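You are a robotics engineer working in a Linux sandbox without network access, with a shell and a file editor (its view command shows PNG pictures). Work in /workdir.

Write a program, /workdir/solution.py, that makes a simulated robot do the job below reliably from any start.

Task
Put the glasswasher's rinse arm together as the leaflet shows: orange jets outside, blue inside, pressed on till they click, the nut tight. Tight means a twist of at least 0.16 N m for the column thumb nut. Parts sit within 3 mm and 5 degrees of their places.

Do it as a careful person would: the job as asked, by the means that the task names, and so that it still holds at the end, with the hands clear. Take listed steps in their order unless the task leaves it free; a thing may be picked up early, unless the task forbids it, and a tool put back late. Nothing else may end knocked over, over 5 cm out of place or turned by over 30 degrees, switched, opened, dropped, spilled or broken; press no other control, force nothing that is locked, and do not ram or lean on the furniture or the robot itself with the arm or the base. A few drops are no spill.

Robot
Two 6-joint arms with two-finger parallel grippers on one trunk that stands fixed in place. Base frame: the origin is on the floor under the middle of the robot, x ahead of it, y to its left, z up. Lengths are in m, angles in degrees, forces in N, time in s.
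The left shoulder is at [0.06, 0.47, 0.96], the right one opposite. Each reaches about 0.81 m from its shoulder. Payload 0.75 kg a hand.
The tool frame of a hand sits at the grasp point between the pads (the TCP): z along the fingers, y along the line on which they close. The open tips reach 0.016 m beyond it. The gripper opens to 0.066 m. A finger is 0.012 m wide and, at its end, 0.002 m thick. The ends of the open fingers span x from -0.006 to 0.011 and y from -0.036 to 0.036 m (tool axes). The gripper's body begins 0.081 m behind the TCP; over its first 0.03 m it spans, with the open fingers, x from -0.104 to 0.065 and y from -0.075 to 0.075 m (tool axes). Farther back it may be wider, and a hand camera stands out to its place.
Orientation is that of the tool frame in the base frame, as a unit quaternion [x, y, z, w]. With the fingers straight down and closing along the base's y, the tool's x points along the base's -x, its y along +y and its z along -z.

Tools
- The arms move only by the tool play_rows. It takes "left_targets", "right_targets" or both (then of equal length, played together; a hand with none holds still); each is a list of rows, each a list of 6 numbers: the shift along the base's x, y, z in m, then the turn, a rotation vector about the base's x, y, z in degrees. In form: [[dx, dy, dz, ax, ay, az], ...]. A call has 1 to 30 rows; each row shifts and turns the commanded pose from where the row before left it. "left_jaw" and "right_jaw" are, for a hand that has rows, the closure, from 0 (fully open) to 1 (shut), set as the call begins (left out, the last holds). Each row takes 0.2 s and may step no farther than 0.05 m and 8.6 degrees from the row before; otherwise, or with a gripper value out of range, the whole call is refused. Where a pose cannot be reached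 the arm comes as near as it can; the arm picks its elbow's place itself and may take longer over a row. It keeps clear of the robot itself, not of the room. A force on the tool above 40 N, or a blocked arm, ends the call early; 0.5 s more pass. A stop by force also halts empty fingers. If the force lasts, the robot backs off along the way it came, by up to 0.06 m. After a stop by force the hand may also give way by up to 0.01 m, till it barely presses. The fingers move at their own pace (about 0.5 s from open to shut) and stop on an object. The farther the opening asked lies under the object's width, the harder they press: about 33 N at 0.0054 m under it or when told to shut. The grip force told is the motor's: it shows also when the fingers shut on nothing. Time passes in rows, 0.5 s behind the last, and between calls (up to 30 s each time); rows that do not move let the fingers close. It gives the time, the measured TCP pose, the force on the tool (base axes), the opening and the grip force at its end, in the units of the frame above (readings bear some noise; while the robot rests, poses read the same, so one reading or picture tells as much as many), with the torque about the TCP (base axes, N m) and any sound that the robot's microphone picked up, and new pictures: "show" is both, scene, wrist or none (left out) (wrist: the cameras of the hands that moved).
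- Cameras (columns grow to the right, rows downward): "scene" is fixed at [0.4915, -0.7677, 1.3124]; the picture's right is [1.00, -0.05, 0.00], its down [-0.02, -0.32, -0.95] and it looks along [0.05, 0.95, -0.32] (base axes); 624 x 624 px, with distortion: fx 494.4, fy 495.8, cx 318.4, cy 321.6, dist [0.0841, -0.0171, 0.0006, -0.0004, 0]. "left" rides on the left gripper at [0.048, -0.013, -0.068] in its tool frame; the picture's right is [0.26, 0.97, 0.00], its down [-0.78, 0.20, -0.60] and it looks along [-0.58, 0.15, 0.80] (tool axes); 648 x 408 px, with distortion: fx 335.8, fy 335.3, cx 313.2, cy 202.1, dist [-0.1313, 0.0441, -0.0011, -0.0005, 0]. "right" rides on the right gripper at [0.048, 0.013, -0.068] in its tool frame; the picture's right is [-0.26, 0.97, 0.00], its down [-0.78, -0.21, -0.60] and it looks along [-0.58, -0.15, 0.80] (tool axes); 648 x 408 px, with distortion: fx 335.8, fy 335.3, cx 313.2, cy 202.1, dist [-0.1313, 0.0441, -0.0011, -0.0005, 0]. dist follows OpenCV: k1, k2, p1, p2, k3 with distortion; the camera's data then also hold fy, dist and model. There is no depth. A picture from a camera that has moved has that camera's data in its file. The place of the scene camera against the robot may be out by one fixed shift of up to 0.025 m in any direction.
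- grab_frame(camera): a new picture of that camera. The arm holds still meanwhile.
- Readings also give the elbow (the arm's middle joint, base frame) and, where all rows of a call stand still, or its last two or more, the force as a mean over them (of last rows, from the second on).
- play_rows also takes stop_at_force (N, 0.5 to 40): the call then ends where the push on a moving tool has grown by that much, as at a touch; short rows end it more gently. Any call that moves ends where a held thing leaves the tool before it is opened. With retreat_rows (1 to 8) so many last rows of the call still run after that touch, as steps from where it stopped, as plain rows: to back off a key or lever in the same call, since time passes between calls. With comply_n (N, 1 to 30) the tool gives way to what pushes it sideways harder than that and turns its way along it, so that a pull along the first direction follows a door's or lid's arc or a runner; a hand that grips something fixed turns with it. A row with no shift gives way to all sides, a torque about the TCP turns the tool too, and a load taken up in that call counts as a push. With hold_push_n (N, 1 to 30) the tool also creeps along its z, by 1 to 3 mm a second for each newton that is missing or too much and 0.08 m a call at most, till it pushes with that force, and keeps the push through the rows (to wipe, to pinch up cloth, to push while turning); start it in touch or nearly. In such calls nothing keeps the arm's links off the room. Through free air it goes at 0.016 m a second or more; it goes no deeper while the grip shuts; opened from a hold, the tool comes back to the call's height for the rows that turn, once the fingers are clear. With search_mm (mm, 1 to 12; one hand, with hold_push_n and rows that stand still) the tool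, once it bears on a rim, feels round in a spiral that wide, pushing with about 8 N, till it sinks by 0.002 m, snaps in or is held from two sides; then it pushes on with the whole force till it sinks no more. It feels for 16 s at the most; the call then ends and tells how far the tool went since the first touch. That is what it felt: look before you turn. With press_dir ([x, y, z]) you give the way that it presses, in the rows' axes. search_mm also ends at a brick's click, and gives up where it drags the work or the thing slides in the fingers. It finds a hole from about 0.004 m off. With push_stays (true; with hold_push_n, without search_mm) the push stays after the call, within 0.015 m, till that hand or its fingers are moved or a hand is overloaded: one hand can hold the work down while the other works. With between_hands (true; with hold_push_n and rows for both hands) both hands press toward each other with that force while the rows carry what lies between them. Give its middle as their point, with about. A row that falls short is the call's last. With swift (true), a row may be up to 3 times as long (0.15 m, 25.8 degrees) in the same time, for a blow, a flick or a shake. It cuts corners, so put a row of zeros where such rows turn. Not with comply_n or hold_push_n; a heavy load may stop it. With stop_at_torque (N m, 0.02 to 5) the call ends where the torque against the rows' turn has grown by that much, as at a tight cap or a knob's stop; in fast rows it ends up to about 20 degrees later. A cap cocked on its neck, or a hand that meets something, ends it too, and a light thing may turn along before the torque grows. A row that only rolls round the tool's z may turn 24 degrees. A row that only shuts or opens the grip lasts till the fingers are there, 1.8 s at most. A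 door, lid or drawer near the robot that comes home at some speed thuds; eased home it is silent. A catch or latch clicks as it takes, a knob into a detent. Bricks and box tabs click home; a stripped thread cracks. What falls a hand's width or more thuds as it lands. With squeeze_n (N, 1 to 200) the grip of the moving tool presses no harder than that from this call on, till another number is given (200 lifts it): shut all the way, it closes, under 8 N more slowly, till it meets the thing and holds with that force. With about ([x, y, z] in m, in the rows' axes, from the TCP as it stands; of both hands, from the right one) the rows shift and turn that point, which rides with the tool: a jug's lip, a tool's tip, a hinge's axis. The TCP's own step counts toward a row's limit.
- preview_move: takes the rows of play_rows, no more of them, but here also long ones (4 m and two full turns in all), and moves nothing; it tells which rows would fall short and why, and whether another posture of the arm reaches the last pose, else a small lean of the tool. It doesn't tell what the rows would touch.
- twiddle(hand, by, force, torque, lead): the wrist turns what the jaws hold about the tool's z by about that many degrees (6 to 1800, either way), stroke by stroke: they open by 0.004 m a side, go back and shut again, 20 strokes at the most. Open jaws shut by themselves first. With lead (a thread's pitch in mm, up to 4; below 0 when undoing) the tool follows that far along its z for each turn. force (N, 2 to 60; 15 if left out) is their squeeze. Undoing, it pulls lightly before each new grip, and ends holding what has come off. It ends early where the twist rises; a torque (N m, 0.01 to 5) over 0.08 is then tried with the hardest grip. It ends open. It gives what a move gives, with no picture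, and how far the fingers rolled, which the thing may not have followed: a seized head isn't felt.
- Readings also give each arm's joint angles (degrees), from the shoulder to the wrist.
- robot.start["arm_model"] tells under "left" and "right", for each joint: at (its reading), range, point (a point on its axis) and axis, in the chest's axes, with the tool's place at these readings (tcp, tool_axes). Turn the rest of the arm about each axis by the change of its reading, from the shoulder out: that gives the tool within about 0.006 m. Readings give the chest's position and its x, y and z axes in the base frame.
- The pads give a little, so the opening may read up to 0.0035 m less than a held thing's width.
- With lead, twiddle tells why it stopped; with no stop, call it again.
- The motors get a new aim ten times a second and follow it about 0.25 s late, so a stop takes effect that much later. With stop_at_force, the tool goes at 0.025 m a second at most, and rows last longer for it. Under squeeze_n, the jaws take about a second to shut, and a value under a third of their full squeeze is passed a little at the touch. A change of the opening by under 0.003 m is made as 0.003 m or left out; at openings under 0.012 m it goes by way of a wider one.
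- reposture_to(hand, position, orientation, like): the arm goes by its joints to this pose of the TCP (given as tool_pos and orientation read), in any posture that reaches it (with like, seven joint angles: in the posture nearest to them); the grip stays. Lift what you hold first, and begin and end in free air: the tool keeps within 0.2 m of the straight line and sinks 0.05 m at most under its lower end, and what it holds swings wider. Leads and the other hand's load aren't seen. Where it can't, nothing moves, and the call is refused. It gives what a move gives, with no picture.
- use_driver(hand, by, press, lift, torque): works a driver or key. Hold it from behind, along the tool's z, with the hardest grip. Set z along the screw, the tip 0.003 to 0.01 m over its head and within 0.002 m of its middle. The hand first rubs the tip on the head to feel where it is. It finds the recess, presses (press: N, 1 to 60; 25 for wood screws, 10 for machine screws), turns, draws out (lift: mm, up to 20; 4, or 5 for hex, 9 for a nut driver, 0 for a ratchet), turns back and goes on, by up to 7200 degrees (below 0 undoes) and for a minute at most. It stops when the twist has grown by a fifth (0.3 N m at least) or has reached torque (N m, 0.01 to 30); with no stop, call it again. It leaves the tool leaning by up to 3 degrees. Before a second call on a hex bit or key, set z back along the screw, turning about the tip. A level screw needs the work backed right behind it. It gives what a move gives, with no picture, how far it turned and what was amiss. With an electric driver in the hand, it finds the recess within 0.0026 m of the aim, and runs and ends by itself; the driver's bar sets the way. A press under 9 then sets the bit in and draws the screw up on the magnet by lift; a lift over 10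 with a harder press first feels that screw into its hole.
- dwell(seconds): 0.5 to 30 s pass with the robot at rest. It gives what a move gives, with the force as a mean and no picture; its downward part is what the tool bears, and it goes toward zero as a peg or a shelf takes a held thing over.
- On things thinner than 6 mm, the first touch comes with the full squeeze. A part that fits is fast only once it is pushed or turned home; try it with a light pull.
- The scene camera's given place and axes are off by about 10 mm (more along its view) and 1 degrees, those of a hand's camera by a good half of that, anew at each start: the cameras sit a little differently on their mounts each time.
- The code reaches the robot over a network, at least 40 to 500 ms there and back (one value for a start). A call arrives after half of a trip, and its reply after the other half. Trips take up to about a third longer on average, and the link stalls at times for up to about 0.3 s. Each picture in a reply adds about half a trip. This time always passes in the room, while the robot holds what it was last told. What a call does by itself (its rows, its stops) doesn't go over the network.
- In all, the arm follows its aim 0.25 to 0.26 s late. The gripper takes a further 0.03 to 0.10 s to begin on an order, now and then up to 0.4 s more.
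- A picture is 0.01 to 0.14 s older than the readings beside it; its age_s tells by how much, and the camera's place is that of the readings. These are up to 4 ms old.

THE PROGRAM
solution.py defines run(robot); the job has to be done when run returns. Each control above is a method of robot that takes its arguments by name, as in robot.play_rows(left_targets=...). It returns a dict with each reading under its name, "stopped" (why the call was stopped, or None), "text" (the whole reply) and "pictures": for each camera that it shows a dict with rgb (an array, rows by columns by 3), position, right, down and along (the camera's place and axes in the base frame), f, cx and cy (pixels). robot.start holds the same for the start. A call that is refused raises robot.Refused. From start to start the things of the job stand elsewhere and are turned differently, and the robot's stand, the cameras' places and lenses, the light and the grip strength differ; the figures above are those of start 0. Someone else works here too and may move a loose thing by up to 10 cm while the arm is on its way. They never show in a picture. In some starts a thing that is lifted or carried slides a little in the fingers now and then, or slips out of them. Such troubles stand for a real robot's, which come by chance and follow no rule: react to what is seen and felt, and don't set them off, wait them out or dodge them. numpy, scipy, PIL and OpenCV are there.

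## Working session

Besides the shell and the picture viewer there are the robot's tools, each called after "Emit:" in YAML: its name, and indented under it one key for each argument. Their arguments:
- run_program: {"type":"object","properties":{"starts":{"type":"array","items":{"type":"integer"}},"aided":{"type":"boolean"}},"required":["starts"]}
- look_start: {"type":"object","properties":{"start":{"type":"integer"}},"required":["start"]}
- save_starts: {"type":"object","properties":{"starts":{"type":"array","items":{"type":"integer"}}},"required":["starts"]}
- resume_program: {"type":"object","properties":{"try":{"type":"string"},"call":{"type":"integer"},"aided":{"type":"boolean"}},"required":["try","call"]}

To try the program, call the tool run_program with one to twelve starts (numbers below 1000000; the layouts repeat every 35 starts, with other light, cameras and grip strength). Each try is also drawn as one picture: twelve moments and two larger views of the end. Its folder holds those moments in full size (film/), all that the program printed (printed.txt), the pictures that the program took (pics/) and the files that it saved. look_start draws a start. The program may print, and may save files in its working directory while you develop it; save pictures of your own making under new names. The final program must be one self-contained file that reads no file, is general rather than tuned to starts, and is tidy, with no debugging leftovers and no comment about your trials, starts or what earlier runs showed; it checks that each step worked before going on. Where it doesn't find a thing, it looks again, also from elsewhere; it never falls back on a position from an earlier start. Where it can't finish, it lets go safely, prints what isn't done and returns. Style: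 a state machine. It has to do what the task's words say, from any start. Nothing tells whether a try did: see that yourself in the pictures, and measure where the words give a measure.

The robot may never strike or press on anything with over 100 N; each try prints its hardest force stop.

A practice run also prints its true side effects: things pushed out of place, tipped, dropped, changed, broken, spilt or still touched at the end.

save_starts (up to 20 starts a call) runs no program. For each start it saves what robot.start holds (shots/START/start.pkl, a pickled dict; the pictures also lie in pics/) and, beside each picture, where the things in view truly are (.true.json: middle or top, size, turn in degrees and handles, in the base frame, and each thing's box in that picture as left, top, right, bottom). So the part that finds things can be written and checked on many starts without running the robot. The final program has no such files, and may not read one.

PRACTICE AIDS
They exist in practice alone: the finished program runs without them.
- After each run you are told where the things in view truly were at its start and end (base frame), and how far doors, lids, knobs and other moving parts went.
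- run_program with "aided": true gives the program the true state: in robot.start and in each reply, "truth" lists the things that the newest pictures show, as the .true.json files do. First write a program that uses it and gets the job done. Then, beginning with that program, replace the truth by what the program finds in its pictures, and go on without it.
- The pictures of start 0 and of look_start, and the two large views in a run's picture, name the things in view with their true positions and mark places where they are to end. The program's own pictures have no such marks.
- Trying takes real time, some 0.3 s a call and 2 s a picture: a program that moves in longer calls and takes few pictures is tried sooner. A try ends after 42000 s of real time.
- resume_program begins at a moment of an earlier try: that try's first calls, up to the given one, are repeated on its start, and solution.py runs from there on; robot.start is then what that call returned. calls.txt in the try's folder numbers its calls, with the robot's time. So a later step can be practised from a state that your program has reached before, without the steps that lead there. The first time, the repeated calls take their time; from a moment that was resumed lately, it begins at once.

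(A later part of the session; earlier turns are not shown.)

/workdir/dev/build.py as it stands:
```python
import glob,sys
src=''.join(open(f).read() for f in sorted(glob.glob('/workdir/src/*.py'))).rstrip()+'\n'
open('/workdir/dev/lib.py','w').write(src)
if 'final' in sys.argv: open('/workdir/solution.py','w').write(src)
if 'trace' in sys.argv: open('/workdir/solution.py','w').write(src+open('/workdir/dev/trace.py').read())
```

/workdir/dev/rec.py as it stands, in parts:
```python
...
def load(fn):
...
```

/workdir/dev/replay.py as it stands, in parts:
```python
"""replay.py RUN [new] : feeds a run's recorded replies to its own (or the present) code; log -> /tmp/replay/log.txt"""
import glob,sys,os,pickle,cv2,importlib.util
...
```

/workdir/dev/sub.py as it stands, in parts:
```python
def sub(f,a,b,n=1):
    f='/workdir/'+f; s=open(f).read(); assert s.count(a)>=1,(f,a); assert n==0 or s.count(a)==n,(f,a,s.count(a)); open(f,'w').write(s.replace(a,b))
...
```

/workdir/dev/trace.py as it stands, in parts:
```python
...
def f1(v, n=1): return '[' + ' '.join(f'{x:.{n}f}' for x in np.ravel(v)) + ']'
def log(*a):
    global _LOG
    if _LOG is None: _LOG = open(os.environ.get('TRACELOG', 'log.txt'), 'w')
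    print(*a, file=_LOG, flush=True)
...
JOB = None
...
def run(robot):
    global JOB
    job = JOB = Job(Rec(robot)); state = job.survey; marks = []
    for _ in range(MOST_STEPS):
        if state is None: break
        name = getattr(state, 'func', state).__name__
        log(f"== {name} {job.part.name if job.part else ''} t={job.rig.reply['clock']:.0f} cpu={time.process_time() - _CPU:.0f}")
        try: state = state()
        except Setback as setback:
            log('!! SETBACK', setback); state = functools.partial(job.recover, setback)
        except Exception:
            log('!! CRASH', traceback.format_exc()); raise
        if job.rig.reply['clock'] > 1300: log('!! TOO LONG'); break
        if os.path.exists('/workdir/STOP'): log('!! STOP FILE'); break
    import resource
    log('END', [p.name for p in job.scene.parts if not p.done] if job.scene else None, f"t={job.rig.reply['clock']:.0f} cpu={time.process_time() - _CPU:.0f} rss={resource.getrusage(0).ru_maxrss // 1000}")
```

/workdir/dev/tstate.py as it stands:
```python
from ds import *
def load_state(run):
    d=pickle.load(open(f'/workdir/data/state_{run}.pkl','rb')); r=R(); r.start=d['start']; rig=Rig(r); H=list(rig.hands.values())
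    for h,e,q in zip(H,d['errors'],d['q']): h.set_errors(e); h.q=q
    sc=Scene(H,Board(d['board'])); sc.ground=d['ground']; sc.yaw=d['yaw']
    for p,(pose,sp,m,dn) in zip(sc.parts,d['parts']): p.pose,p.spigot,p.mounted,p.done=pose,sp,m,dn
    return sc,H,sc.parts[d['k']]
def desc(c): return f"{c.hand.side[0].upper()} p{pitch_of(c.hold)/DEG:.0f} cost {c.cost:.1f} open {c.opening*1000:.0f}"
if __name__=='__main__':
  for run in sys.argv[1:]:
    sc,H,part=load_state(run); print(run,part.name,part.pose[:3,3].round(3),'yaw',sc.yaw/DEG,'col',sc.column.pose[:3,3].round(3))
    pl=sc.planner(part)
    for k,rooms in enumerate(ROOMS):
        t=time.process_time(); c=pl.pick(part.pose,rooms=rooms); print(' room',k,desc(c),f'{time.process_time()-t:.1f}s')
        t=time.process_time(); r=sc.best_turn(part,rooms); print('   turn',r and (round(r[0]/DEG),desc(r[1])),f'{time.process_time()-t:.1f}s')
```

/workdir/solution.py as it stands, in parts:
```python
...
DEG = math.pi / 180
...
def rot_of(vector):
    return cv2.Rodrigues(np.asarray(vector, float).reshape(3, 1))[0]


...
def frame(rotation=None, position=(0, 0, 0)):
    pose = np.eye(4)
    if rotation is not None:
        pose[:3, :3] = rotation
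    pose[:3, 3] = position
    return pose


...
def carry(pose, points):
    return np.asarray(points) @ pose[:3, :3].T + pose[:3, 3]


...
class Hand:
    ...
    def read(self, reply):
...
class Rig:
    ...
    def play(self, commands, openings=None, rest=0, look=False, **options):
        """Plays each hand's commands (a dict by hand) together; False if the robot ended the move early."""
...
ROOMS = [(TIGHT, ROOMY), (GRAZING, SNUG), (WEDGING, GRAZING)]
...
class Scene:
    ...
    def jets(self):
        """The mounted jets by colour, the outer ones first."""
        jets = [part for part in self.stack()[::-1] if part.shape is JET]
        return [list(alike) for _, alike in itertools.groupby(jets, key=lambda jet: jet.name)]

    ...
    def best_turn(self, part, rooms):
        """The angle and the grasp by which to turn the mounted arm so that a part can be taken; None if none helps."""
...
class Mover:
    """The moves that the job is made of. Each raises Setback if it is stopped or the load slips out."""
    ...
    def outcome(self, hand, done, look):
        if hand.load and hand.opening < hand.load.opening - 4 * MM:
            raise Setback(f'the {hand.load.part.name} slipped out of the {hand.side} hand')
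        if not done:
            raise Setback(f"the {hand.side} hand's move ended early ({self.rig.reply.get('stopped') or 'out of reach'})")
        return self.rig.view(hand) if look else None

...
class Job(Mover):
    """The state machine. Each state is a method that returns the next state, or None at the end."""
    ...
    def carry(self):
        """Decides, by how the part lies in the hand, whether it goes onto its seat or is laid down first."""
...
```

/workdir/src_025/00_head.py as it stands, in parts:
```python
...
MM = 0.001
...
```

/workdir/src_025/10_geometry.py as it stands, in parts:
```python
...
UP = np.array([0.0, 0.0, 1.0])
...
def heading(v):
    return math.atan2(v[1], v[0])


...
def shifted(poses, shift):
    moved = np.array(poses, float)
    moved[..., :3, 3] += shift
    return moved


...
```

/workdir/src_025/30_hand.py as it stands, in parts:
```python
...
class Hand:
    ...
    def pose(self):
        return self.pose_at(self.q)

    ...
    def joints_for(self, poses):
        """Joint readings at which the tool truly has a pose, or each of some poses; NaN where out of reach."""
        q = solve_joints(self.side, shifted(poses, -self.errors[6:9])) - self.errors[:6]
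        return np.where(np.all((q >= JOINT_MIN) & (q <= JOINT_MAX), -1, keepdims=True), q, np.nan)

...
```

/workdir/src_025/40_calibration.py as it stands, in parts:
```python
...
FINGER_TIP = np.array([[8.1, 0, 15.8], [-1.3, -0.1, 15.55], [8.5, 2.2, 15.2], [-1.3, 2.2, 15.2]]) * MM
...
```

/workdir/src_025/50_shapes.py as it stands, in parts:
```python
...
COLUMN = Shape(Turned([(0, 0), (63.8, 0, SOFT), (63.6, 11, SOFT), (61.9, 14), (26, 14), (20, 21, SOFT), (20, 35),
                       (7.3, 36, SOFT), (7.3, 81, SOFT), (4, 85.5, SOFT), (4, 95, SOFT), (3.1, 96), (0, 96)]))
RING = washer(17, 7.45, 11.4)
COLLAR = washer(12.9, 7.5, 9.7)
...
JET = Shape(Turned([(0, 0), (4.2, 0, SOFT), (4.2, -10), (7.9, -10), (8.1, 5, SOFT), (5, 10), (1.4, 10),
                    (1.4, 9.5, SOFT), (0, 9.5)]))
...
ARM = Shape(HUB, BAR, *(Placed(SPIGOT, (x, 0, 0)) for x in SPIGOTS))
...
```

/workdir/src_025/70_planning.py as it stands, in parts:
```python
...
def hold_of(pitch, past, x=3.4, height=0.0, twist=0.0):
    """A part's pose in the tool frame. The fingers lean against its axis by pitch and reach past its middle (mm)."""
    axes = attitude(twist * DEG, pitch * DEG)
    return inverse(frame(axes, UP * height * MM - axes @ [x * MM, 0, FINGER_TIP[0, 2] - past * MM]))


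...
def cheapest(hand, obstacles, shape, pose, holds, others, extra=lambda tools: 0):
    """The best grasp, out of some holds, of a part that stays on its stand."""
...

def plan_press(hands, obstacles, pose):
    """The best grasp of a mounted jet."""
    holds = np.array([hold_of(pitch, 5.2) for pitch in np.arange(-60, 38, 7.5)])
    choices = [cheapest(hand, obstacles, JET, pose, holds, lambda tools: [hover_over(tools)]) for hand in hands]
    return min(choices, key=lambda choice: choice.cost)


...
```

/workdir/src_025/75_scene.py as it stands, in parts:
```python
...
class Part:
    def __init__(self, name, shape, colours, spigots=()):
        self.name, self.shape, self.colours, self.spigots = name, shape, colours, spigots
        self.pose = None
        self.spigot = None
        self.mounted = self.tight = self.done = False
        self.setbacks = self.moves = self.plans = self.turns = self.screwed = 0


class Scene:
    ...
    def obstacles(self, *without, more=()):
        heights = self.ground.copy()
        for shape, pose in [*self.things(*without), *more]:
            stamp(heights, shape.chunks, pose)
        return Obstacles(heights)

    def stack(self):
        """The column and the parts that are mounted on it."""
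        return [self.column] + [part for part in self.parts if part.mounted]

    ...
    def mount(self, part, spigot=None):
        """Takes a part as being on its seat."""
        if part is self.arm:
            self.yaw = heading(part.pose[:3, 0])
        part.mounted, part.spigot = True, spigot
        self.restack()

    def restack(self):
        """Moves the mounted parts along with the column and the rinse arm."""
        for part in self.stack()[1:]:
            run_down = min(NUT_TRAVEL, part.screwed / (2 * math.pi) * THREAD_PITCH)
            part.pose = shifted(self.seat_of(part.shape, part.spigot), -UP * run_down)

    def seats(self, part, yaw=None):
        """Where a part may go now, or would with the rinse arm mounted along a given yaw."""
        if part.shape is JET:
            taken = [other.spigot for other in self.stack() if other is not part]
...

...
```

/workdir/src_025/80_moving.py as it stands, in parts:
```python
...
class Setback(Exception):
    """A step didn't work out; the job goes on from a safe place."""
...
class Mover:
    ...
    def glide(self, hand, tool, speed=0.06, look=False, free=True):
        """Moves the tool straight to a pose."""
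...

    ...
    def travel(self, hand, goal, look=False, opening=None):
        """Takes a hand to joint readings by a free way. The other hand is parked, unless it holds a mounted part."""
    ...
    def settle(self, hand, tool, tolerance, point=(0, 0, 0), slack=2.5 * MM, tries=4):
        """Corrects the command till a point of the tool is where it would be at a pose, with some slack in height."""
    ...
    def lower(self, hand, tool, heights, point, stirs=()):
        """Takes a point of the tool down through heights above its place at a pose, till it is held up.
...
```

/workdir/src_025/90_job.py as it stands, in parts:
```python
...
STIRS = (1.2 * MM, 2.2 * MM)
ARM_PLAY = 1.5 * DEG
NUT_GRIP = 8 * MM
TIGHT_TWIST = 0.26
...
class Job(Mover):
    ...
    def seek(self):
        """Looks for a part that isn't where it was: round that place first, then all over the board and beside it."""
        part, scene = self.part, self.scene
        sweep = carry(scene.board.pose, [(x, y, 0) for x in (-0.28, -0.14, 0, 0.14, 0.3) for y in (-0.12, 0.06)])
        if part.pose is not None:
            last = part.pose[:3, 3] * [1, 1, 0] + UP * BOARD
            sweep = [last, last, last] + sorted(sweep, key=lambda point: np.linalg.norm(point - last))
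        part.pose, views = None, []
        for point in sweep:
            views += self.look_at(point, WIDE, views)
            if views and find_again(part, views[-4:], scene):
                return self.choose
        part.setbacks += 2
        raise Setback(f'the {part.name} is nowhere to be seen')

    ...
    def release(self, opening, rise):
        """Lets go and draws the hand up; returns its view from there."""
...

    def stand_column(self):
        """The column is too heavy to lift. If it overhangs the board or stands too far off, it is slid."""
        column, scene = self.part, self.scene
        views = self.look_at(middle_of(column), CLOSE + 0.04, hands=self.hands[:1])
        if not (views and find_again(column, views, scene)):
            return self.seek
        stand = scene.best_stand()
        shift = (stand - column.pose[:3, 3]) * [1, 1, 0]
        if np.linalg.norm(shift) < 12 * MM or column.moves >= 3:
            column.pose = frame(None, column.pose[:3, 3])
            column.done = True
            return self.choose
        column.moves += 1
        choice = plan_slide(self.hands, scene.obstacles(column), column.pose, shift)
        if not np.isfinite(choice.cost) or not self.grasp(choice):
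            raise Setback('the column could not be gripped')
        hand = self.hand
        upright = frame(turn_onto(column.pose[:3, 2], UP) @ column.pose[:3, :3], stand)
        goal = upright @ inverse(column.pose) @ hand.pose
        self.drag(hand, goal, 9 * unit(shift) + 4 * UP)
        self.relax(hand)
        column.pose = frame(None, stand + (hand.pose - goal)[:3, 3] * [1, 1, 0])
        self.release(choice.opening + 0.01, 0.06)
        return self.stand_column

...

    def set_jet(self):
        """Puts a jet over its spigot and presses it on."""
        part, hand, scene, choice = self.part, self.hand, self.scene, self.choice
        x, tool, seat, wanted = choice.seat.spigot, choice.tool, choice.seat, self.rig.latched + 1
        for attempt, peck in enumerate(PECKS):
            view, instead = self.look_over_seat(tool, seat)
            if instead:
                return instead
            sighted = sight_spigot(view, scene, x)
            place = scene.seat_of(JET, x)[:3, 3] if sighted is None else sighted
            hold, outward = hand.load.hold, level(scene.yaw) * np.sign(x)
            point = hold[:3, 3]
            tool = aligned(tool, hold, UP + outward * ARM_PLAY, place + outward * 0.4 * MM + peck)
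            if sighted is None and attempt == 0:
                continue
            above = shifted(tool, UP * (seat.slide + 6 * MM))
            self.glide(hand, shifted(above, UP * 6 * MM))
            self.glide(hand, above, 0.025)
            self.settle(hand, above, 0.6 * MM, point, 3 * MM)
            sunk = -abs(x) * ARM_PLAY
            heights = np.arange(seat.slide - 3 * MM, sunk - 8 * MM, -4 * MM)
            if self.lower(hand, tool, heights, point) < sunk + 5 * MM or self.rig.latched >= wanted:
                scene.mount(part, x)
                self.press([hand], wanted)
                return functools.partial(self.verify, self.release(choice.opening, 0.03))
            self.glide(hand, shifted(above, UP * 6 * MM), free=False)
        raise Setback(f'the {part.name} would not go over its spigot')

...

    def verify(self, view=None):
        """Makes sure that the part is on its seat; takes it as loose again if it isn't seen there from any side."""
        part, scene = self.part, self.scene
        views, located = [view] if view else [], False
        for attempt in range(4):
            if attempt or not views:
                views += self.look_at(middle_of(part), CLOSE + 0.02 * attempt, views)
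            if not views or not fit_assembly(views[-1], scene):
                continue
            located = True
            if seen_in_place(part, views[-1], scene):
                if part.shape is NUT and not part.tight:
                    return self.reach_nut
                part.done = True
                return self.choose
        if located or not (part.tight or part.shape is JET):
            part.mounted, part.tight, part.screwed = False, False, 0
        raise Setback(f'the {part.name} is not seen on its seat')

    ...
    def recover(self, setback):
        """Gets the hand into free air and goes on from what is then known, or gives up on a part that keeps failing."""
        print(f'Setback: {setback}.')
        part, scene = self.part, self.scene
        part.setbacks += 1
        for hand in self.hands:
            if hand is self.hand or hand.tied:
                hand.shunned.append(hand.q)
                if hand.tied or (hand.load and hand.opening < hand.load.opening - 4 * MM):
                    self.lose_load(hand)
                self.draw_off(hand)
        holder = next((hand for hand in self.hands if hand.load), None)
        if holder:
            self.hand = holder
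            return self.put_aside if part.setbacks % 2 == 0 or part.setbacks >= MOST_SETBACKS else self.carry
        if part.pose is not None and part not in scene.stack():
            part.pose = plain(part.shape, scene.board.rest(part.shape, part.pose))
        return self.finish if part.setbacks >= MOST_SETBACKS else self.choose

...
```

```bash
cd /workdir && for r in runs/02[0-5]_start*; do grep -H -B1 -E "SETBACK.*(slipped|left the tool)" $r/log.txt | grep -v SETBACK | sed 's/runs\///; s/\/log.txt//' | cut -c1-120; done; echo; grep -h SETBACK runs/02[3-5]_start*/log.txt | cut -c1-90 | sort | uniq -c | sort -rn; awk '/== set_jet orange jet t=293/{f=1} f' runs/025_start396/log.txt | sed -n 8,26p | cut -c1-150
```

```text
021_start1-  18 68s l settle    r2 [398.2 77.0 953.0] F[4 -12 2] w0.0 stopped in row 2 (left hand): the held thing left 
025_start396-  166 317s l release   r4 [300.9 10.7 1002.2] F[0 -5 2] w31.6 stopped in row 3 (left hand): the held thing 

      8 !! SETBACK no hand can take the orange jet where it lies
      8 !! SETBACK no hand can take the blue jet where it lies
      4 !! SETBACK the thumb nut is not where it was
      4 !! SETBACK the blue jet has not clicked
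      3 !! SETBACK the rinse arm is nowhere to be seen
      3 !! SETBACK the orange jet does not line up with its seat
      3 !! SETBACK the left hand's move ended early (stopped in row 3 (right hand): the force on t
      2 !! SETBACK the white ring is not where it was
      2 !! SETBACK the rinse arm caught on the stud
      2 !! SETBACK the blue jet is not where it was
      1 !! SETBACK the rinse arm is not where it was
      1 !! SETBACK the rinse arm is not seen on its seat
      1 !! SETBACK the red collar is not where it was
      1 !! SETBACK the red collar caught on the stud
      1 !! SETBACK the left hand's move ended early (stopped in row 3 (left hand): the held thing 
      1 !! SETBACK the left hand's move ended early (stopped in row 3 (left hand): the force on th
      1 !! SETBACK the left hand's move ended early (stopped in row 2 (right hand): the force on t
      1 !! SETBACK the fingers missed the white ring
      1 !! SETBACK the blue jet would not go over its spigot
      1 !! SETBACK a jet has not clicked
  153 303s l settle    r2 [305.7 13.6 1002.7] F[1 -3 2] w14.6   
  154 304s l settle    r2 [305.6 15.3 998.9] F[0 1 -0] w14.6   
  155 305s l settle    r2 [305.7 15.1 999.5] F[-1 3 -3] w14.6   
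  156 306s l settle    r2 [306.0 14.4 1001.4] F[-1 8 -5] w14.6   
     settled [0.3 -0.0 -4.1]
  157 306s l glide     r1 [305.8 15.1 995.1] F[0 -3 4] w14.6   
  158 307s l glide     r1 [305.4 14.3 991.8] F[-0 6 1] w14.6   
  159 308s l glide     r1 [306.2 13.9 988.6] F[0 -4 6] w14.6   
  160 309s l glide     r1 [306.1 14.5 988.2] F[0 -4 9] w14.6   
  161 310s l glide     r2 [306.7 13.9 987.5] F[-2 0 11] w14.6   
     lowered [1.1 -0.5 -3.0] of [5.8 1.8 -2.2 -6.2 -10.2]
  162 311s l press     r3 [306.9 13.4 986.3] F[1 -6 17] w14.6   
  163 313s l press     r3 [302.2 11.9 981.1] F[-0 -4 18] w14.6   
  164 314s l press     r3 [302.5 12.0 981.6] F[1 -5 16] w14.6   
  165 315s l let_go    r3 [301.0 12.6 978.6] F[-2 7 -0] w32.5   
  166 317s l release   r4 [300.9 10.7 1002.2] F[0 -5 2] w31.6 stopped in row 3 (left hand): the held thing left the tool; the commanded pose is now th
!! SETBACK the left hand's move ended early (stopped in row 3 (left hand): the held thing left the tool; the commanded pose is now the measured one)
== recover orange jet t=317 cpu=51
  167 318s l draw_off  r2 [300.9 10.7 1002.1] F[0 -4 2] w43.7   grep: runs/022_start3/log.txt: No such file or directory
```

```bash
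cd /workdir && cat src/60_finding.py && sed -n 145,237p src/50_shapes.py
```

```text
# ------------------------------------------------------------------ finding things

CELL = 2 * MM
XS, YS = np.arange(0.1, 0.96, CELL), np.arange(-0.6, 0.76, CELL)
BOARD_SIZE = np.array([0.58, 0.255])
BOARD_SHAPE = Shape(Bar([(-290, -127.5), (290, -127.5), (290, 127.5), (-290, 127.5)], -0.5, 0))
PEG = Shape(Turned([(0, 0), (4, 0), (4, 7), (0, 7)]))
PEGS = np.array([[-0.125, -0.068, 0], [0.125, -0.068, 0]])


def cells_of(points):
    """Row and column of the level grid under each point."""
    return (np.clip(np.round((points[..., 0] - XS[0]) / CELL), 0, len(XS) - 1).astype(int),
            np.clip(np.round((points[..., 1] - YS[0]) / CELL), 0, len(YS) - 1).astype(int))


def covered(view, things, margin=2):
    """Mask of the pixels that the fingers or these things (shape, pose) take up."""
    mask = np.zeros_like(view.hidden)
    for shape, pose in things:
        if (pose[:3, 3] - view.eye) @ view.camera[:3, 2] > 0:
            shape.draw(mask, pose, view)
    return view.hidden | cv2.dilate(mask, np.ones((2 * margin + 1,) * 2))


def evidence(views, colours, height, others=(), stride=1):
    """Per cell of the level grid, the share of the views that show one of these colours there.

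    On the finest grid, which is for small parts, only what differs from its surroundings counts.
    """
    xs, ys = XS[::stride], YS[::stride]
    votes, looks = np.zeros((2, len(xs), len(ys)), np.float32)
    for view in views:
        uv, seen = top_down(view, xs, ys, height)
        shown = sample(np.isin(view.colours, colours).astype(np.float32), uv)
        if stride == 1:
            rgb = sample(view.rgb, uv)
            shown *= np.clip(cv2.absdiff(rgb, cv2.medianBlur(rgb, 29)).max(2) / np.float32(25) - 0.6, 0, 1)
        steep = 1 / (1 + ((xs[:, None] - view.eye[0]) ** 2 + (ys - view.eye[1]) ** 2) / (view.eye[2] - height) ** 2)
        weight = steep * (seen & (steep > 0.12) & (sample(covered(view, others), uv) == 0))
        votes += weight * shown
        looks += weight
    return votes / (looks + 0.05)


def standing_out(shown, size, margin, angles=(0.0,), stride=1, count=5):
    """Where a patch of this size (a diameter, or length and width) most stands out: score, place and angle."""
    reach = round((np.max(size) / 2 + margin) * 1.1 / (CELL * stride))
    x, y = np.mgrid[-reach:reach + 1, -reach:reach + 1] * CELL * stride
    scores = []
    for a in angles:
        along, across = x * math.cos(a) + y * math.sin(a), y * math.cos(a) - x * math.sin(a)
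        beyond = np.hypot(x, y) - size / 2 if np.isscalar(size) else \
            np.maximum(np.abs(along) - size[0] / 2, np.abs(across) - size[1] / 2)
        inner, outer = beyond <= 0, (beyond > 0) & (beyond < margin)
        scores.append(cv2.filter2D(shown, -1, (inner / inner.sum() - outer / outer.sum()).astype(np.float32)))
    best = np.max(scores, 0)
    rows, columns = np.nonzero((best == cv2.dilate(best, np.ones((9, 9)))) & (best > 0.1))
    peaks = sorted(zip(best[rows, columns], rows, columns), reverse=True)[:count]
    return [(score, np.array([XS[i * stride], YS[j * stride], BOARD]), angles[np.argmax([s[i, j] for s in scores])])
            for score, i, j in peaks]


def best_views(views, shape, pose, count):
    """The views that show most of a thing, from near."""
    def worth(view):
        uv = view.project(carry(pose, shape.skin[::7]))
        shown = np.mean(view.inside(uv) & (sample(view.hidden, uv) == 0))
        return shown ** 2 / np.linalg.norm(view.eye - pose[:3, 3])
    ranked = sorted(views, key=worth, reverse=True)[:count]
    return [view for view in ranked if worth(view) > 0.35 * worth(ranked[0]) > 0]


class Board:
    """The green board on the top: the ground that the parts lie on."""

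    def __init__(self, pose):
        self.pose = pose

    @classmethod
    def find(cls, views):
        shown = evidence(views, (GREEN,), BOARD, stride=3)
        for score, place, angle in standing_out(shown, BOARD_SIZE, 0.03, np.radians(np.arange(-130, -49, 2.5)), 3, 1):
            if score > 0.5:
                guess = frame(rot_z(angle), place)
                return cls(Fit(BOARD_SHAPE, guess, freedom(0.005, turn=0.03, rise=0), views, reaches=(10, 6, 4)).pose)
        return None

    def beyond(self, points):
        """How far outside the board's edge the points lie; below zero on it."""
        return (np.abs(carry(inverse(self.pose), points)[..., :2]) - BOARD_SIZE / 2).max(-1)

    def rest(self, shape, pose, eye=None):
        """The pose, moved up or down (or along the line of sight) till the shape rests on the board or the top."""
        way = UP if eye is None else (eye - pose[:3, 3]) / max(eye[2] - pose[2, 3], 0.03)
        for _ in range(3):
            skin = carry(pose, shape.skin)
            ground = BOARD - np.clip((self.beyond(skin) + 2 * MM) / (3 * MM), 0, 1) * BOARD_THICKNESS
            pose = shifted(pose, way * (ground - skin[:, 2]).max())
        return pose


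def lying(tilt, toward):
    return rot_z(toward) @ rot_y(tilt)


def tilt_of(pose):
    return angle_between(pose[:3, 2], UP)


def rested_fit(shape, guess, views, board, others):
    """Fits a thing that lies on the ground, preferring to have it flat, unless the pictures show it leaning."""
    free = Fit(shape, guess, freedom(4 * MM, 12 * DEG, 12 * DEG, 3 * MM), views, others, (8, 5, 4, 3))
    if shape in (ARM, COLUMN):
        axes = turn_onto(free.pose[:3, 2], UP) @ free.pose[:3, :3]
    else:
        axes = lying(round(tilt_of(free.pose) / (90 * DEG)) * 90 * DEG, heading(free.pose[:3, 2]))
    guess = board.rest(shape, frame(axes, free.pose[:3, 3]), views[0].eye)
    flat = Fit(shape, guess, freedom(3 * MM, 0, 8 * DEG, 1.5 * MM), views, others, (5, 3, 3))
    guess = board.rest(shape, free.pose, views[0].eye)
    leaning = Fit(shape, guess, freedom(3 * MM, 5 * DEG, 5 * DEG, 2 * MM), views, others, (4, 3, 3))
    at_edge = np.ptp(np.sign(board.beyond(carry(leaning.pose, 1.15 * shape.skin)))) > 0
    leaning.score -= 0.04 if at_edge else 0.15
    return max(flat, leaning, key=lambda fit: fit.score)


def recognise(shape, place, angle, views, board, others):
    """The best fit of a shape near a place, out of all the ways it may lie."""
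    tilts = {ARM: (), COLUMN: (10,), RING: (30, 60, 90), COLLAR: (30, 60, 90)}.get(shape, (30, 60, 90, 120, 150))
    ways = [rot_z(angle)] + [lying(t * DEG, a * DEG) for t in tilts for a in range(0, 360, 30)]
    ways += [lying(math.pi, 0)] if shape in (NUT, JET) else []
    views = best_views(views, shape, frame(ways[0], place), 4)
    if not views:
        return None
    guesses = [slide(shape, board.rest(shape, frame(way, place)), views[:3], 10 * MM, others) for way in ways]
    guesses = [guesses[0]] + sorted(guesses[1:], key=lambda g: -g[1])[:4]
    return max((rested_fit(shape, guess, views, board, others) for guess, _ in guesses), key=lambda fit: fit.score)


# How each kind of part stands out from above: size of its patch, margin round it, height, angles to try, stride.
PATCHES = {COLUMN: (0.124, 0.02, 0.922, (0.0,), 2), ARM: ((0.28, 0.028), 0.014, 0.926, np.radians(range(0, 180, 4)), 2),
           RING: (0.032, 0.012, 0.918, (0.0,), 1), NUT: (0.028, 0.012, 0.918, (0.0,), 1),
           COLLAR: (0.026, 0.012, 0.915, (0.0,), 1), JET: (0.019, 0.012, 0.915, (0.0,), 1)}
LOOK_ALIKE = {RING: NUT, NUT: RING}
SURE = {COLUMN: 0.5, ARM: 0.55, RING: 0.66, COLLAR: 0.64, JET: 0.62, NUT: 0.62}


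def search(shape, colours, views, board, others=(), wanted=1):
    """Fits of the things of this shape and colour that the views show on or near the board, the likeliest first."""
    size, margin, height, angles, stride = PATCHES[shape]
    shown = evidence(views, colours, height, others, stride)
    peaks = [peak for peak in standing_out(shown, size, margin, angles, stride, 30) if board.beyond(peak[1]) < 0.18]
    found = []
    for _, place, angle in sorted(peaks, key=lambda p: max(0, 2 * board.beyond(p[1])) - p[0])[:wanted + 5]:
        fit = recognise(shape, place, angle, views, board, others)
        if fit is None or fit.score < 0.75 * SURE[shape] or any(np.linalg.norm((f.pose - fit.pose)[:3, 3]) < 0.012 for f in found):
            continue
        rival = shape in LOOK_ALIKE and recognise(LOOK_ALIKE[shape], place, angle, views, board, others)
        if not rival or rival.score < fit.score:
            found.append(fit)
        if sum(fit.score > SURE[shape] for fit in found) >= wanted:
            break
    return sorted(found, key=lambda fit: -fit.score)[:wanted]


def clutter_heights(views, board, things):
    """How high other things may stand round the board: behind it, and wherever the views show no bare top."""
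    cells = np.stack([*np.meshgrid(XS, YS, indexing='ij'), np.zeros((len(XS), len(YS)))], -1)
    behind = carry(inverse(board.pose), cells)[..., 1] - BOARD_SIZE[1] / 2
    bare = np.kron(evidence(views, (WOOD, ORANGE, PALE), TABLE, stride=2), np.ones((2, 2)))[:len(XS), :len(YS)]
    taken = (bare < 0.4) & (board.beyond(cells) > 0.012) & (behind > -BOARD_SIZE[1] - 0.06)
    heights = np.minimum(1.3 * CELL * cv2.distanceTransform(taken.astype(np.uint8), cv2.DIST_L2, 3), 0.11)
    heights = np.maximum(heights, np.interp(behind, [0.036, 0.04, 0.08, 0.15, 0.16], [0, 0.065, 0.105, 0.105, 0.25]))
    own = np.zeros(heights.shape, np.float32)
    for shape, pose in things:
        stamp(own, shape.chunks, pose)
        heights[np.linalg.norm((cells - pose[:3, 3])[..., :2], axis=-1) < 0.06] *= 0.3
    return np.where(cv2.dilate(own, np.ones((21, 21))) > 0, TABLE, TABLE + heights).astype(np.float32)


def stamp(heights, chunks, pose):
    """Raises a map of heights to the top of each chunk, over the chunk's outline."""
    for chunk in chunks:
        points = carry(pose, chunk)
        cells = np.stack(cells_of(points)[::-1], -1).astype(np.int32)
        low, high = cells.min(0), cells.max(0) + 1
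        patch = heights[low[1]:high[1], low[0]:high[0]]
        inside = cv2.fillConvexPoly(np.zeros(patch.shape, np.uint8), cv2.convexHull(cells - low), 1)
        np.maximum(patch, inside * points[:, 2].max(), out=patch)


# ------------------------------------------------------------------ fitting a shape to pictures

def freedom(shift, tilt=0.0, turn=0.0, rise=None, axes=np.eye(3)):
    """The spreads of a pose along and about some axes, as columns of steps: sideways, tilting, turning, rising."""
    spreads = [shift, shift, shift if rise is None else rise, tilt, tilt, turn]
    return (np.kron(np.eye(2), axes) * spreads)[:, np.nonzero(spreads)[0]]


def seen_edges(shape, pose, view, others=()):
    """The shape's edges that the view shows: their points (part axes), pixels and normals in the picture."""
    eye = carry(inverse(pose), view.eye)
    points, tangents = shape.edges(eye)
    uv = view.project(carry(pose, points))
    keep = view.inside(uv, 3) & (sample(view.hidden, uv) == 0)
    keep[keep] = ~shape.hides(points[keep], eye)
    for other, other_pose in others:
        if np.linalg.norm((other_pose - pose)[:2, 3]) < shape.radius + other.radius + 0.05:
            into = inverse(other_pose)
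            keep[keep] = ~other.hides(carry(into @ pose, points[keep]), carry(into, view.eye))
    points, uv = points[keep], uv[keep]
    return points, uv, unit(view.project(carry(pose, points + 1e-4 * tangents[keep])) - uv)[:, ::-1] * [-1, 1]


def slide(shape, guess, views, radius, others=(), plane=np.eye(3)[:2]):
    """The guess, slid in a plane by up to radius to where its edges best match the pictures, and how well."""
    pitch = 2.5 * min(np.linalg.norm(v.eye - guess[:3, 3]) / v.focal[0] for v in views)
    line = np.arange(-round(radius / pitch), round(radius / pitch) + 1) * pitch
    shifts = np.array([(x, y) for x in line for y in line if math.hypot(x, y) <= radius + pitch]) @ plane
    scores, count = np.zeros(len(shifts)), 1
    for view in views:
        points, uv, normals = seen_edges(shape, guess, view, others)
        keep = slice(None, None, len(points) // 120 + 1)
        doubled = np.c_[normals[keep, 0] ** 2 - normals[keep, 1] ** 2, 2 * normals[keep, 0] * normals[keep, 1]]
        count += len(doubled)
        if len(points):
            moved = view.project(carry(guess, points[keep]).astype(np.float32) + shifts[:, None].astype(np.float32))
            scores += ((sample(view.grain, moved) * doubled).sum(2) * view.inside(moved)).sum(1) / 1000
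    best = (scores - np.linalg.norm(shifts, axis=1) / radius).argmax()
    return shifted(guess, shifts[best]), scores[best] / count ** 0.7


class Fit:
    """A shape's pose that best matches the edges in some views, starting from a guess with given freedom."""

    def __init__(self, shape, guess, free, views, others=(), reaches=(12, 8, 5, 3, 3)):
        self.shape, self.guess, self.free, self.views, self.others = shape, guess, free, views, others
        self.x = np.zeros(free.shape[1])
        self.score, self.count, self.doubt = 0.0, 0, np.full(6, np.inf)
        for reach in reaches:
            if not self.improve(reach):
                return
        self.judge()

    @property
    def pose(self):
        return nudged(self.guess, self.free @ self.x)

    def matches(self, reach):
        pose = self.pose
        for view in self.views:
            points, uv, normals = seen_edges(self.shape, pose, view, self.others)
            if len(points):
                offsets, strengths = nearest_edges(edge_strengths(view, uv, normals, reach + 1), 0.6 * reach)
                yield view, points, uv + offsets[:, None] * normals, normals, offsets, strengths

    def improve(self, reach):
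        matches = list(self.matches(reach))
        if not matches:
            return False

        def misfits(x):
            pose = nudged(self.guess, self.free @ x)
            return np.concatenate([((view.project(carry(pose, points)) - found) * normals).sum(1)
                                   for view, points, found, normals, _, _ in matches])

        value, slopes = slopes_of(misfits, self.x, np.full(len(self.x), 1e-3))
        trust = np.concatenate([np.clip((m[5] - 3) / 15, 0, 1) for m in matches])
        scale, step = 0.25 * reach, np.zeros(len(self.x))
        for widen in (3, 2, 1.4, 1, 1):
            weights = trust / (1 + ((value + slopes @ step) / (scale * widen)) ** 2) ** 2 / (2 * scale) ** 2
            normal = slopes.T @ (slopes * weights[:, None]) + np.eye(len(step))
            step = -np.linalg.solve(normal, slopes.T @ (weights * value) + self.x)
        self.x = self.x + step
        self.doubt = np.sqrt(np.diag(self.free @ np.linalg.inv(normal) @ self.free.T))
        return True

    def judge(self):
        """The score is the share of the shape's visible edges that the pictures bear out."""
        support = [np.clip((m[5] - 3) / 10, 0, 1) * np.exp(-0.5 * (m[4] / 1.2) ** 2) for m in self.matches(3)]
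        self.count = sum(map(len, support))
        self.score = float(sum(s.sum() for s in support) / (self.count + 5))
```

```bash
cd /workdir/dev && cat sub.py && cat > ed1.py <<'EOF'
from sub import *
sub(P, '''def plan_press(hands, obstacles, pose):''', '''def plan_ease(hands, obstacles, shape, seat):
    """The pose in which the fingertips, one on each side of the column, rest on a part that is on its seat."""
    holds = np.array([hold_of(pitch, 0, height=shape.high / MM) for pitch in (-15, 0, 15)])
    choices = [cheapest(hand, obstacles, COLUMN, seat.pose, holds,
                        lambda tools: [shifted(tools, UP * (seat.slide + seat.GAP))]) for hand in hands]
    return min(choices, key=lambda choice: choice.cost)


def plan_press(hands, obstacles, pose):''')
sub(S, '''        self.mounted = self.tight = self.done = False''', '''        self.placed = self.mounted = self.tight = self.done = False''')
sub(S, '''        if part is self.arm:
            self.yaw = heading(part.pose[:3, 0])
        part.mounted, part.spigot = True, spigot''', '''        if part is self.arm and part.pose is not None:
            self.yaw = heading(part.pose[:3, 0])
        part.placed, part.mounted, part.spigot = True, True, spigot''')
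sub(J, '''        part.setbacks += 2
        raise Setback(f'the {part.name} is nowhere to be seen')''', '''        part.setbacks += 1
        if part.placed and part.spigot in [seat.spigot for seat in scene.seats(part)]:
            scene.mount(part, part.spigot)
        raise Setback(f'the {part.name} is nowhere to be seen')''')
sub(J, '''        """Looks for a part that isn't where it was: round that place first, then all over the board and beside it."""''',
'''        """Looks for a part that isn't where it was: round that place, all over the board, and last on its seat."""''')
sub(J, '''        hand = self.hand
        self.glide(hand, shifted(hand.pose, UP * 10 * MM))''', '''        hand, part.placed, part.screwed = self.hand, False, 0
        self.glide(hand, shifted(hand.pose, UP * 10 * MM))''')
sub(J, '''    def set_jet(self):''', '''    def ease_down(self):
        """Runs the open fingers down both sides of the column, onto a part that may hang on it askew."""
        part, scene = self.part, self.scene
        seat, = scene.seats(part)
        choice = plan_ease(self.hands, scene.obstacles(*scene.stack()), part.shape, seat)
        if not np.isfinite(choice.cost):
            return functools.partial(self.verify, eased=True)
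        hand = self.hand = choice.hand
        above, point = shifted(choice.tool, UP * (seat.slide + seat.GAP)), FINGER_TIP.mean(0) * [1, 0, 1]
        part.pose = shifted(part.pose, UP * (seat.slide + seat.GAP))
        try:
            self.travel(hand, hand.joints_for(above), opening=ASTRIDE_COLUMN)
        finally:
            scene.restack()
        self.settle(hand, above, 1 * MM, point, 4 * MM)
        self.lower(hand, choice.tool, np.r_[np.arange(seat.slide, 3 * MM, -8 * MM), 0], point, STIRS)
        return functools.partial(self.verify, self.release(0.05, 0.045), eased=True)

    def set_jet(self):''')
sub(J, '''    def verify(self, view=None):''', '''    def verify(self, view=None, eased=False):''')
sub(J, '''        if located or not (part.tight or part.shape is JET):
            part.mounted, part.tight, part.screwed = False, False, 0''', '''        if part.shape in (RING, ARM, COLLAR) and not eased:
            return self.ease_down
        if located or not (part.tight or part.shape is JET):
            part.mounted = part.tight = False''')
sub(J, '''NUT_GRIP = 8 * MM''', '''ASTRIDE_COLUMN = 20 * MM
NUT_GRIP = 8 * MM''')
EOF
python ed1.py && grep -n "FINGER_TIP =" -B2 -A6 ../src/*.py | head -20
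```

```text
def sub(f,a,b,n=1):
    f='/workdir/'+f; s=open(f).read(); assert s.count(a)>=1,(f,a); assert n==0 or s.count(a)==n,(f,a,s.count(a)); open(f,'w').write(s.replace(a,b))
def cut(f,a,b,new):
    f='/workdir/'+f; s=open(f).read(); i=s.index(a); j=s.index(b,i); open(f,'w').write(s[:i]+new+s[j:])
H,C,SH,F,P,S,M,V,J,T=['src/'+n+'.py' for n in '30_hand 40_calibration 50_shapes 60_finding 70_planning 75_scene 80_moving 85_seeing 90_job'.split()]+['dev/trace.py']
../src/40_calibration.py-7-
../src/40_calibration.py-8-# One finger in tool axes, y counted outward from the inner face of its tip.
../src/40_calibration.py:9:FINGER_TIP = np.array([[8.1, 0, 15.8], [-1.3, -0.1, 15.55], [8.5, 2.2, 15.2], [-1.3, 2.2, 15.2]]) * MM
../src/40_calibration.py-10-FINGER_KNUCKLE = np.array([[19.1, 6.05, -39.2], [-21.66, 5.59, -40], [18.96, 25.41, -37.33], [-21, 25, -38]]) * MM
../src/40_calibration.py-11-FINGER_ROOT = np.array([[28, 6.4, -48], [-25, 6.5, -49], [28, 28, -46], [-25, 28, -46],
../src/40_calibration.py-12-                        [32, 8, -62], [-30, 8, -64], [32, 32, -62], [-30, 32, -62]]) * MM
../src/40_calibration.py-13-FINGER_EDGES = [(FINGER_TIP[0], FINGER_TIP[1], np.linspace(0.15, 0.85, 8)),
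../src/40_calibration.py-14-                (FINGER_TIP[1], FINGER_KNUCKLE[1], np.linspace(0.04, 0.85, 20)),
../src/40_calibration.py-15-                (np.array([7.92, 0.75, 18.46]) * MM, FINGER_KNUCKLE[2], np.linspace(0.09, 0.85, 20))]
```

```bash
cd /workdir/dev && cat > inject.py <<'EOF'


# ================================================================== fault injection (development only)
import random
START = int(os.getcwd().split('start')[-1]) if 'start' in os.getcwd() else -1
FAULTS = set(eval(open('/workdir/dev/faults.txt').read()).get(START, '').split())
RND = random.Random(START)
def fault(name):
    if name in FAULTS:
        FAULTS.discard(name); log('@@ FAULT', name); return True
    return False
def short(part): return part.name.split()[0 if part.shape is JET else -1]
_follow = Mover.follow
def follow(self, hand, path, look=False, opening=None, free=True):
    who = sys._getframe(1).f_code.co_name
    if who == 'take_route' and hand.load and hand is JOB.hand:
        for kind, share in (('drop_', RND.uniform(0.15, 0.9)), ('late_', 1.0)):
            if fault(kind + short(hand.load.part)):
                self.rig.follow({hand: path[:max(1, int(share * len(path)))]})
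                self.rig.play({hand: []}, {hand: hand.opening + 0.012}, rest=3)
                self.rig.play({hand: []}, {hand: 0}, rest=3)
                log('@@ dropped from', f1(hand.pose[:3, 3] * 1000))
                return self.outcome(hand, False, False)
    return _follow(self, hand, path, look, opening, free)
Mover.follow = follow
_lower = Mover.lower
def lower(self, hand, tool, heights, point, stirs=()):
    if stirs and hand.load and fault('hang_' + short(hand.load.part)):
        top = heights[0] - 13 * MM
        _lower(self, hand, tool, [heights[0], heights[0] - 7 * MM, top], point, stirs)
        here = shifted(tool, UP * top); c = carry(here, point); ax = (here @ hand.load.hold)[:3, 1]
        R_ = rot_of(ax * 9 * DEG)
        self.glide(hand, frame(R_, c - R_ @ c) @ here, 0.025, free=False)
        return 0.0
    return _lower(self, hand, tool, heights, point, stirs)
Mover.lower = lower
_verify = Job.verify
def verify(self, view=None, eased=False):
    if fault('ease_' + short(self.part)): return self.ease_down
    return _verify(self, view, eased)
Job.verify = verify
_pick = Job.pick
def pick(self):
    n = sum(map(len, self.scene.jets()))
    if self.part.shape is JET and fault(f'turn_{n}'):
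        turn = self.scene.best_turn(self.part, ROOMS[0])
        if turn: return functools.partial(self.turn_arm, *turn)
    return _pick(self)
Job.pick = pick
EOF
cat > faults.txt <<'EOF'
{403: 'hang_arm ease_ring ease_collar turn_0', 411: 'hang_arm ease_arm turn_1 turn_3', 412: 'hang_ring hang_arm hang_collar turn_2',
 413: 'drop_ring drop_arm', 414: 'drop_arm drop_blue', 415: 'drop_arm drop_nut', 416: 'late_arm drop_collar',
 417: 'late_ring late_blue late_nut', 418: 'drop_blue drop_orange drop_collar drop_nut', 419: 'late_orange late_collar drop_ring',
 420: 'late_arm late_orange', 421: 'drop_orange late_nut drop_arm'}
EOF
cat >> build.py <<'EOF'
if 'inject' in sys.argv: open('/workdir/solution.py','a').write(open('/workdir/dev/inject.py').read())
EOF
sed -i 's/> 1300: log/> 1700: log/' trace.py
python build.py trace inject && cd .. && python -c "import solution" && cd dev && python - <<'EOF'
from tstate import *
sc,H,part=load_state('024_start373')
for p in (sc.parts[1],sc.arm,sc.parts[7]):
    seat,=sc.seats(p); c=plan_ease(H,sc.obstacles(*sc.stack()),p.shape,seat); print(p.name,desc(c),c.tool[:3,3].round(4),carry(c.tool,FINGER_TIP.mean(0)*[1,0,1]).round(4),seat.slide)
EOF
rm -f /workdir/log.txt
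```

```text
white ring L p-0 cost 0.5 open 31 [0.41 0.19 0.98] [0.41 0.19 0.96] 0.0597
rinse arm L p-0 cost 0.4 open 31 [0.41 0.19 1.  ] [0.41 0.19 0.99] 0.04820000000000001
red collar L p-0 cost 0.4 open 31 [0.41 0.19 1.01] [0.41 0.19 1.  ] 0.02185
```

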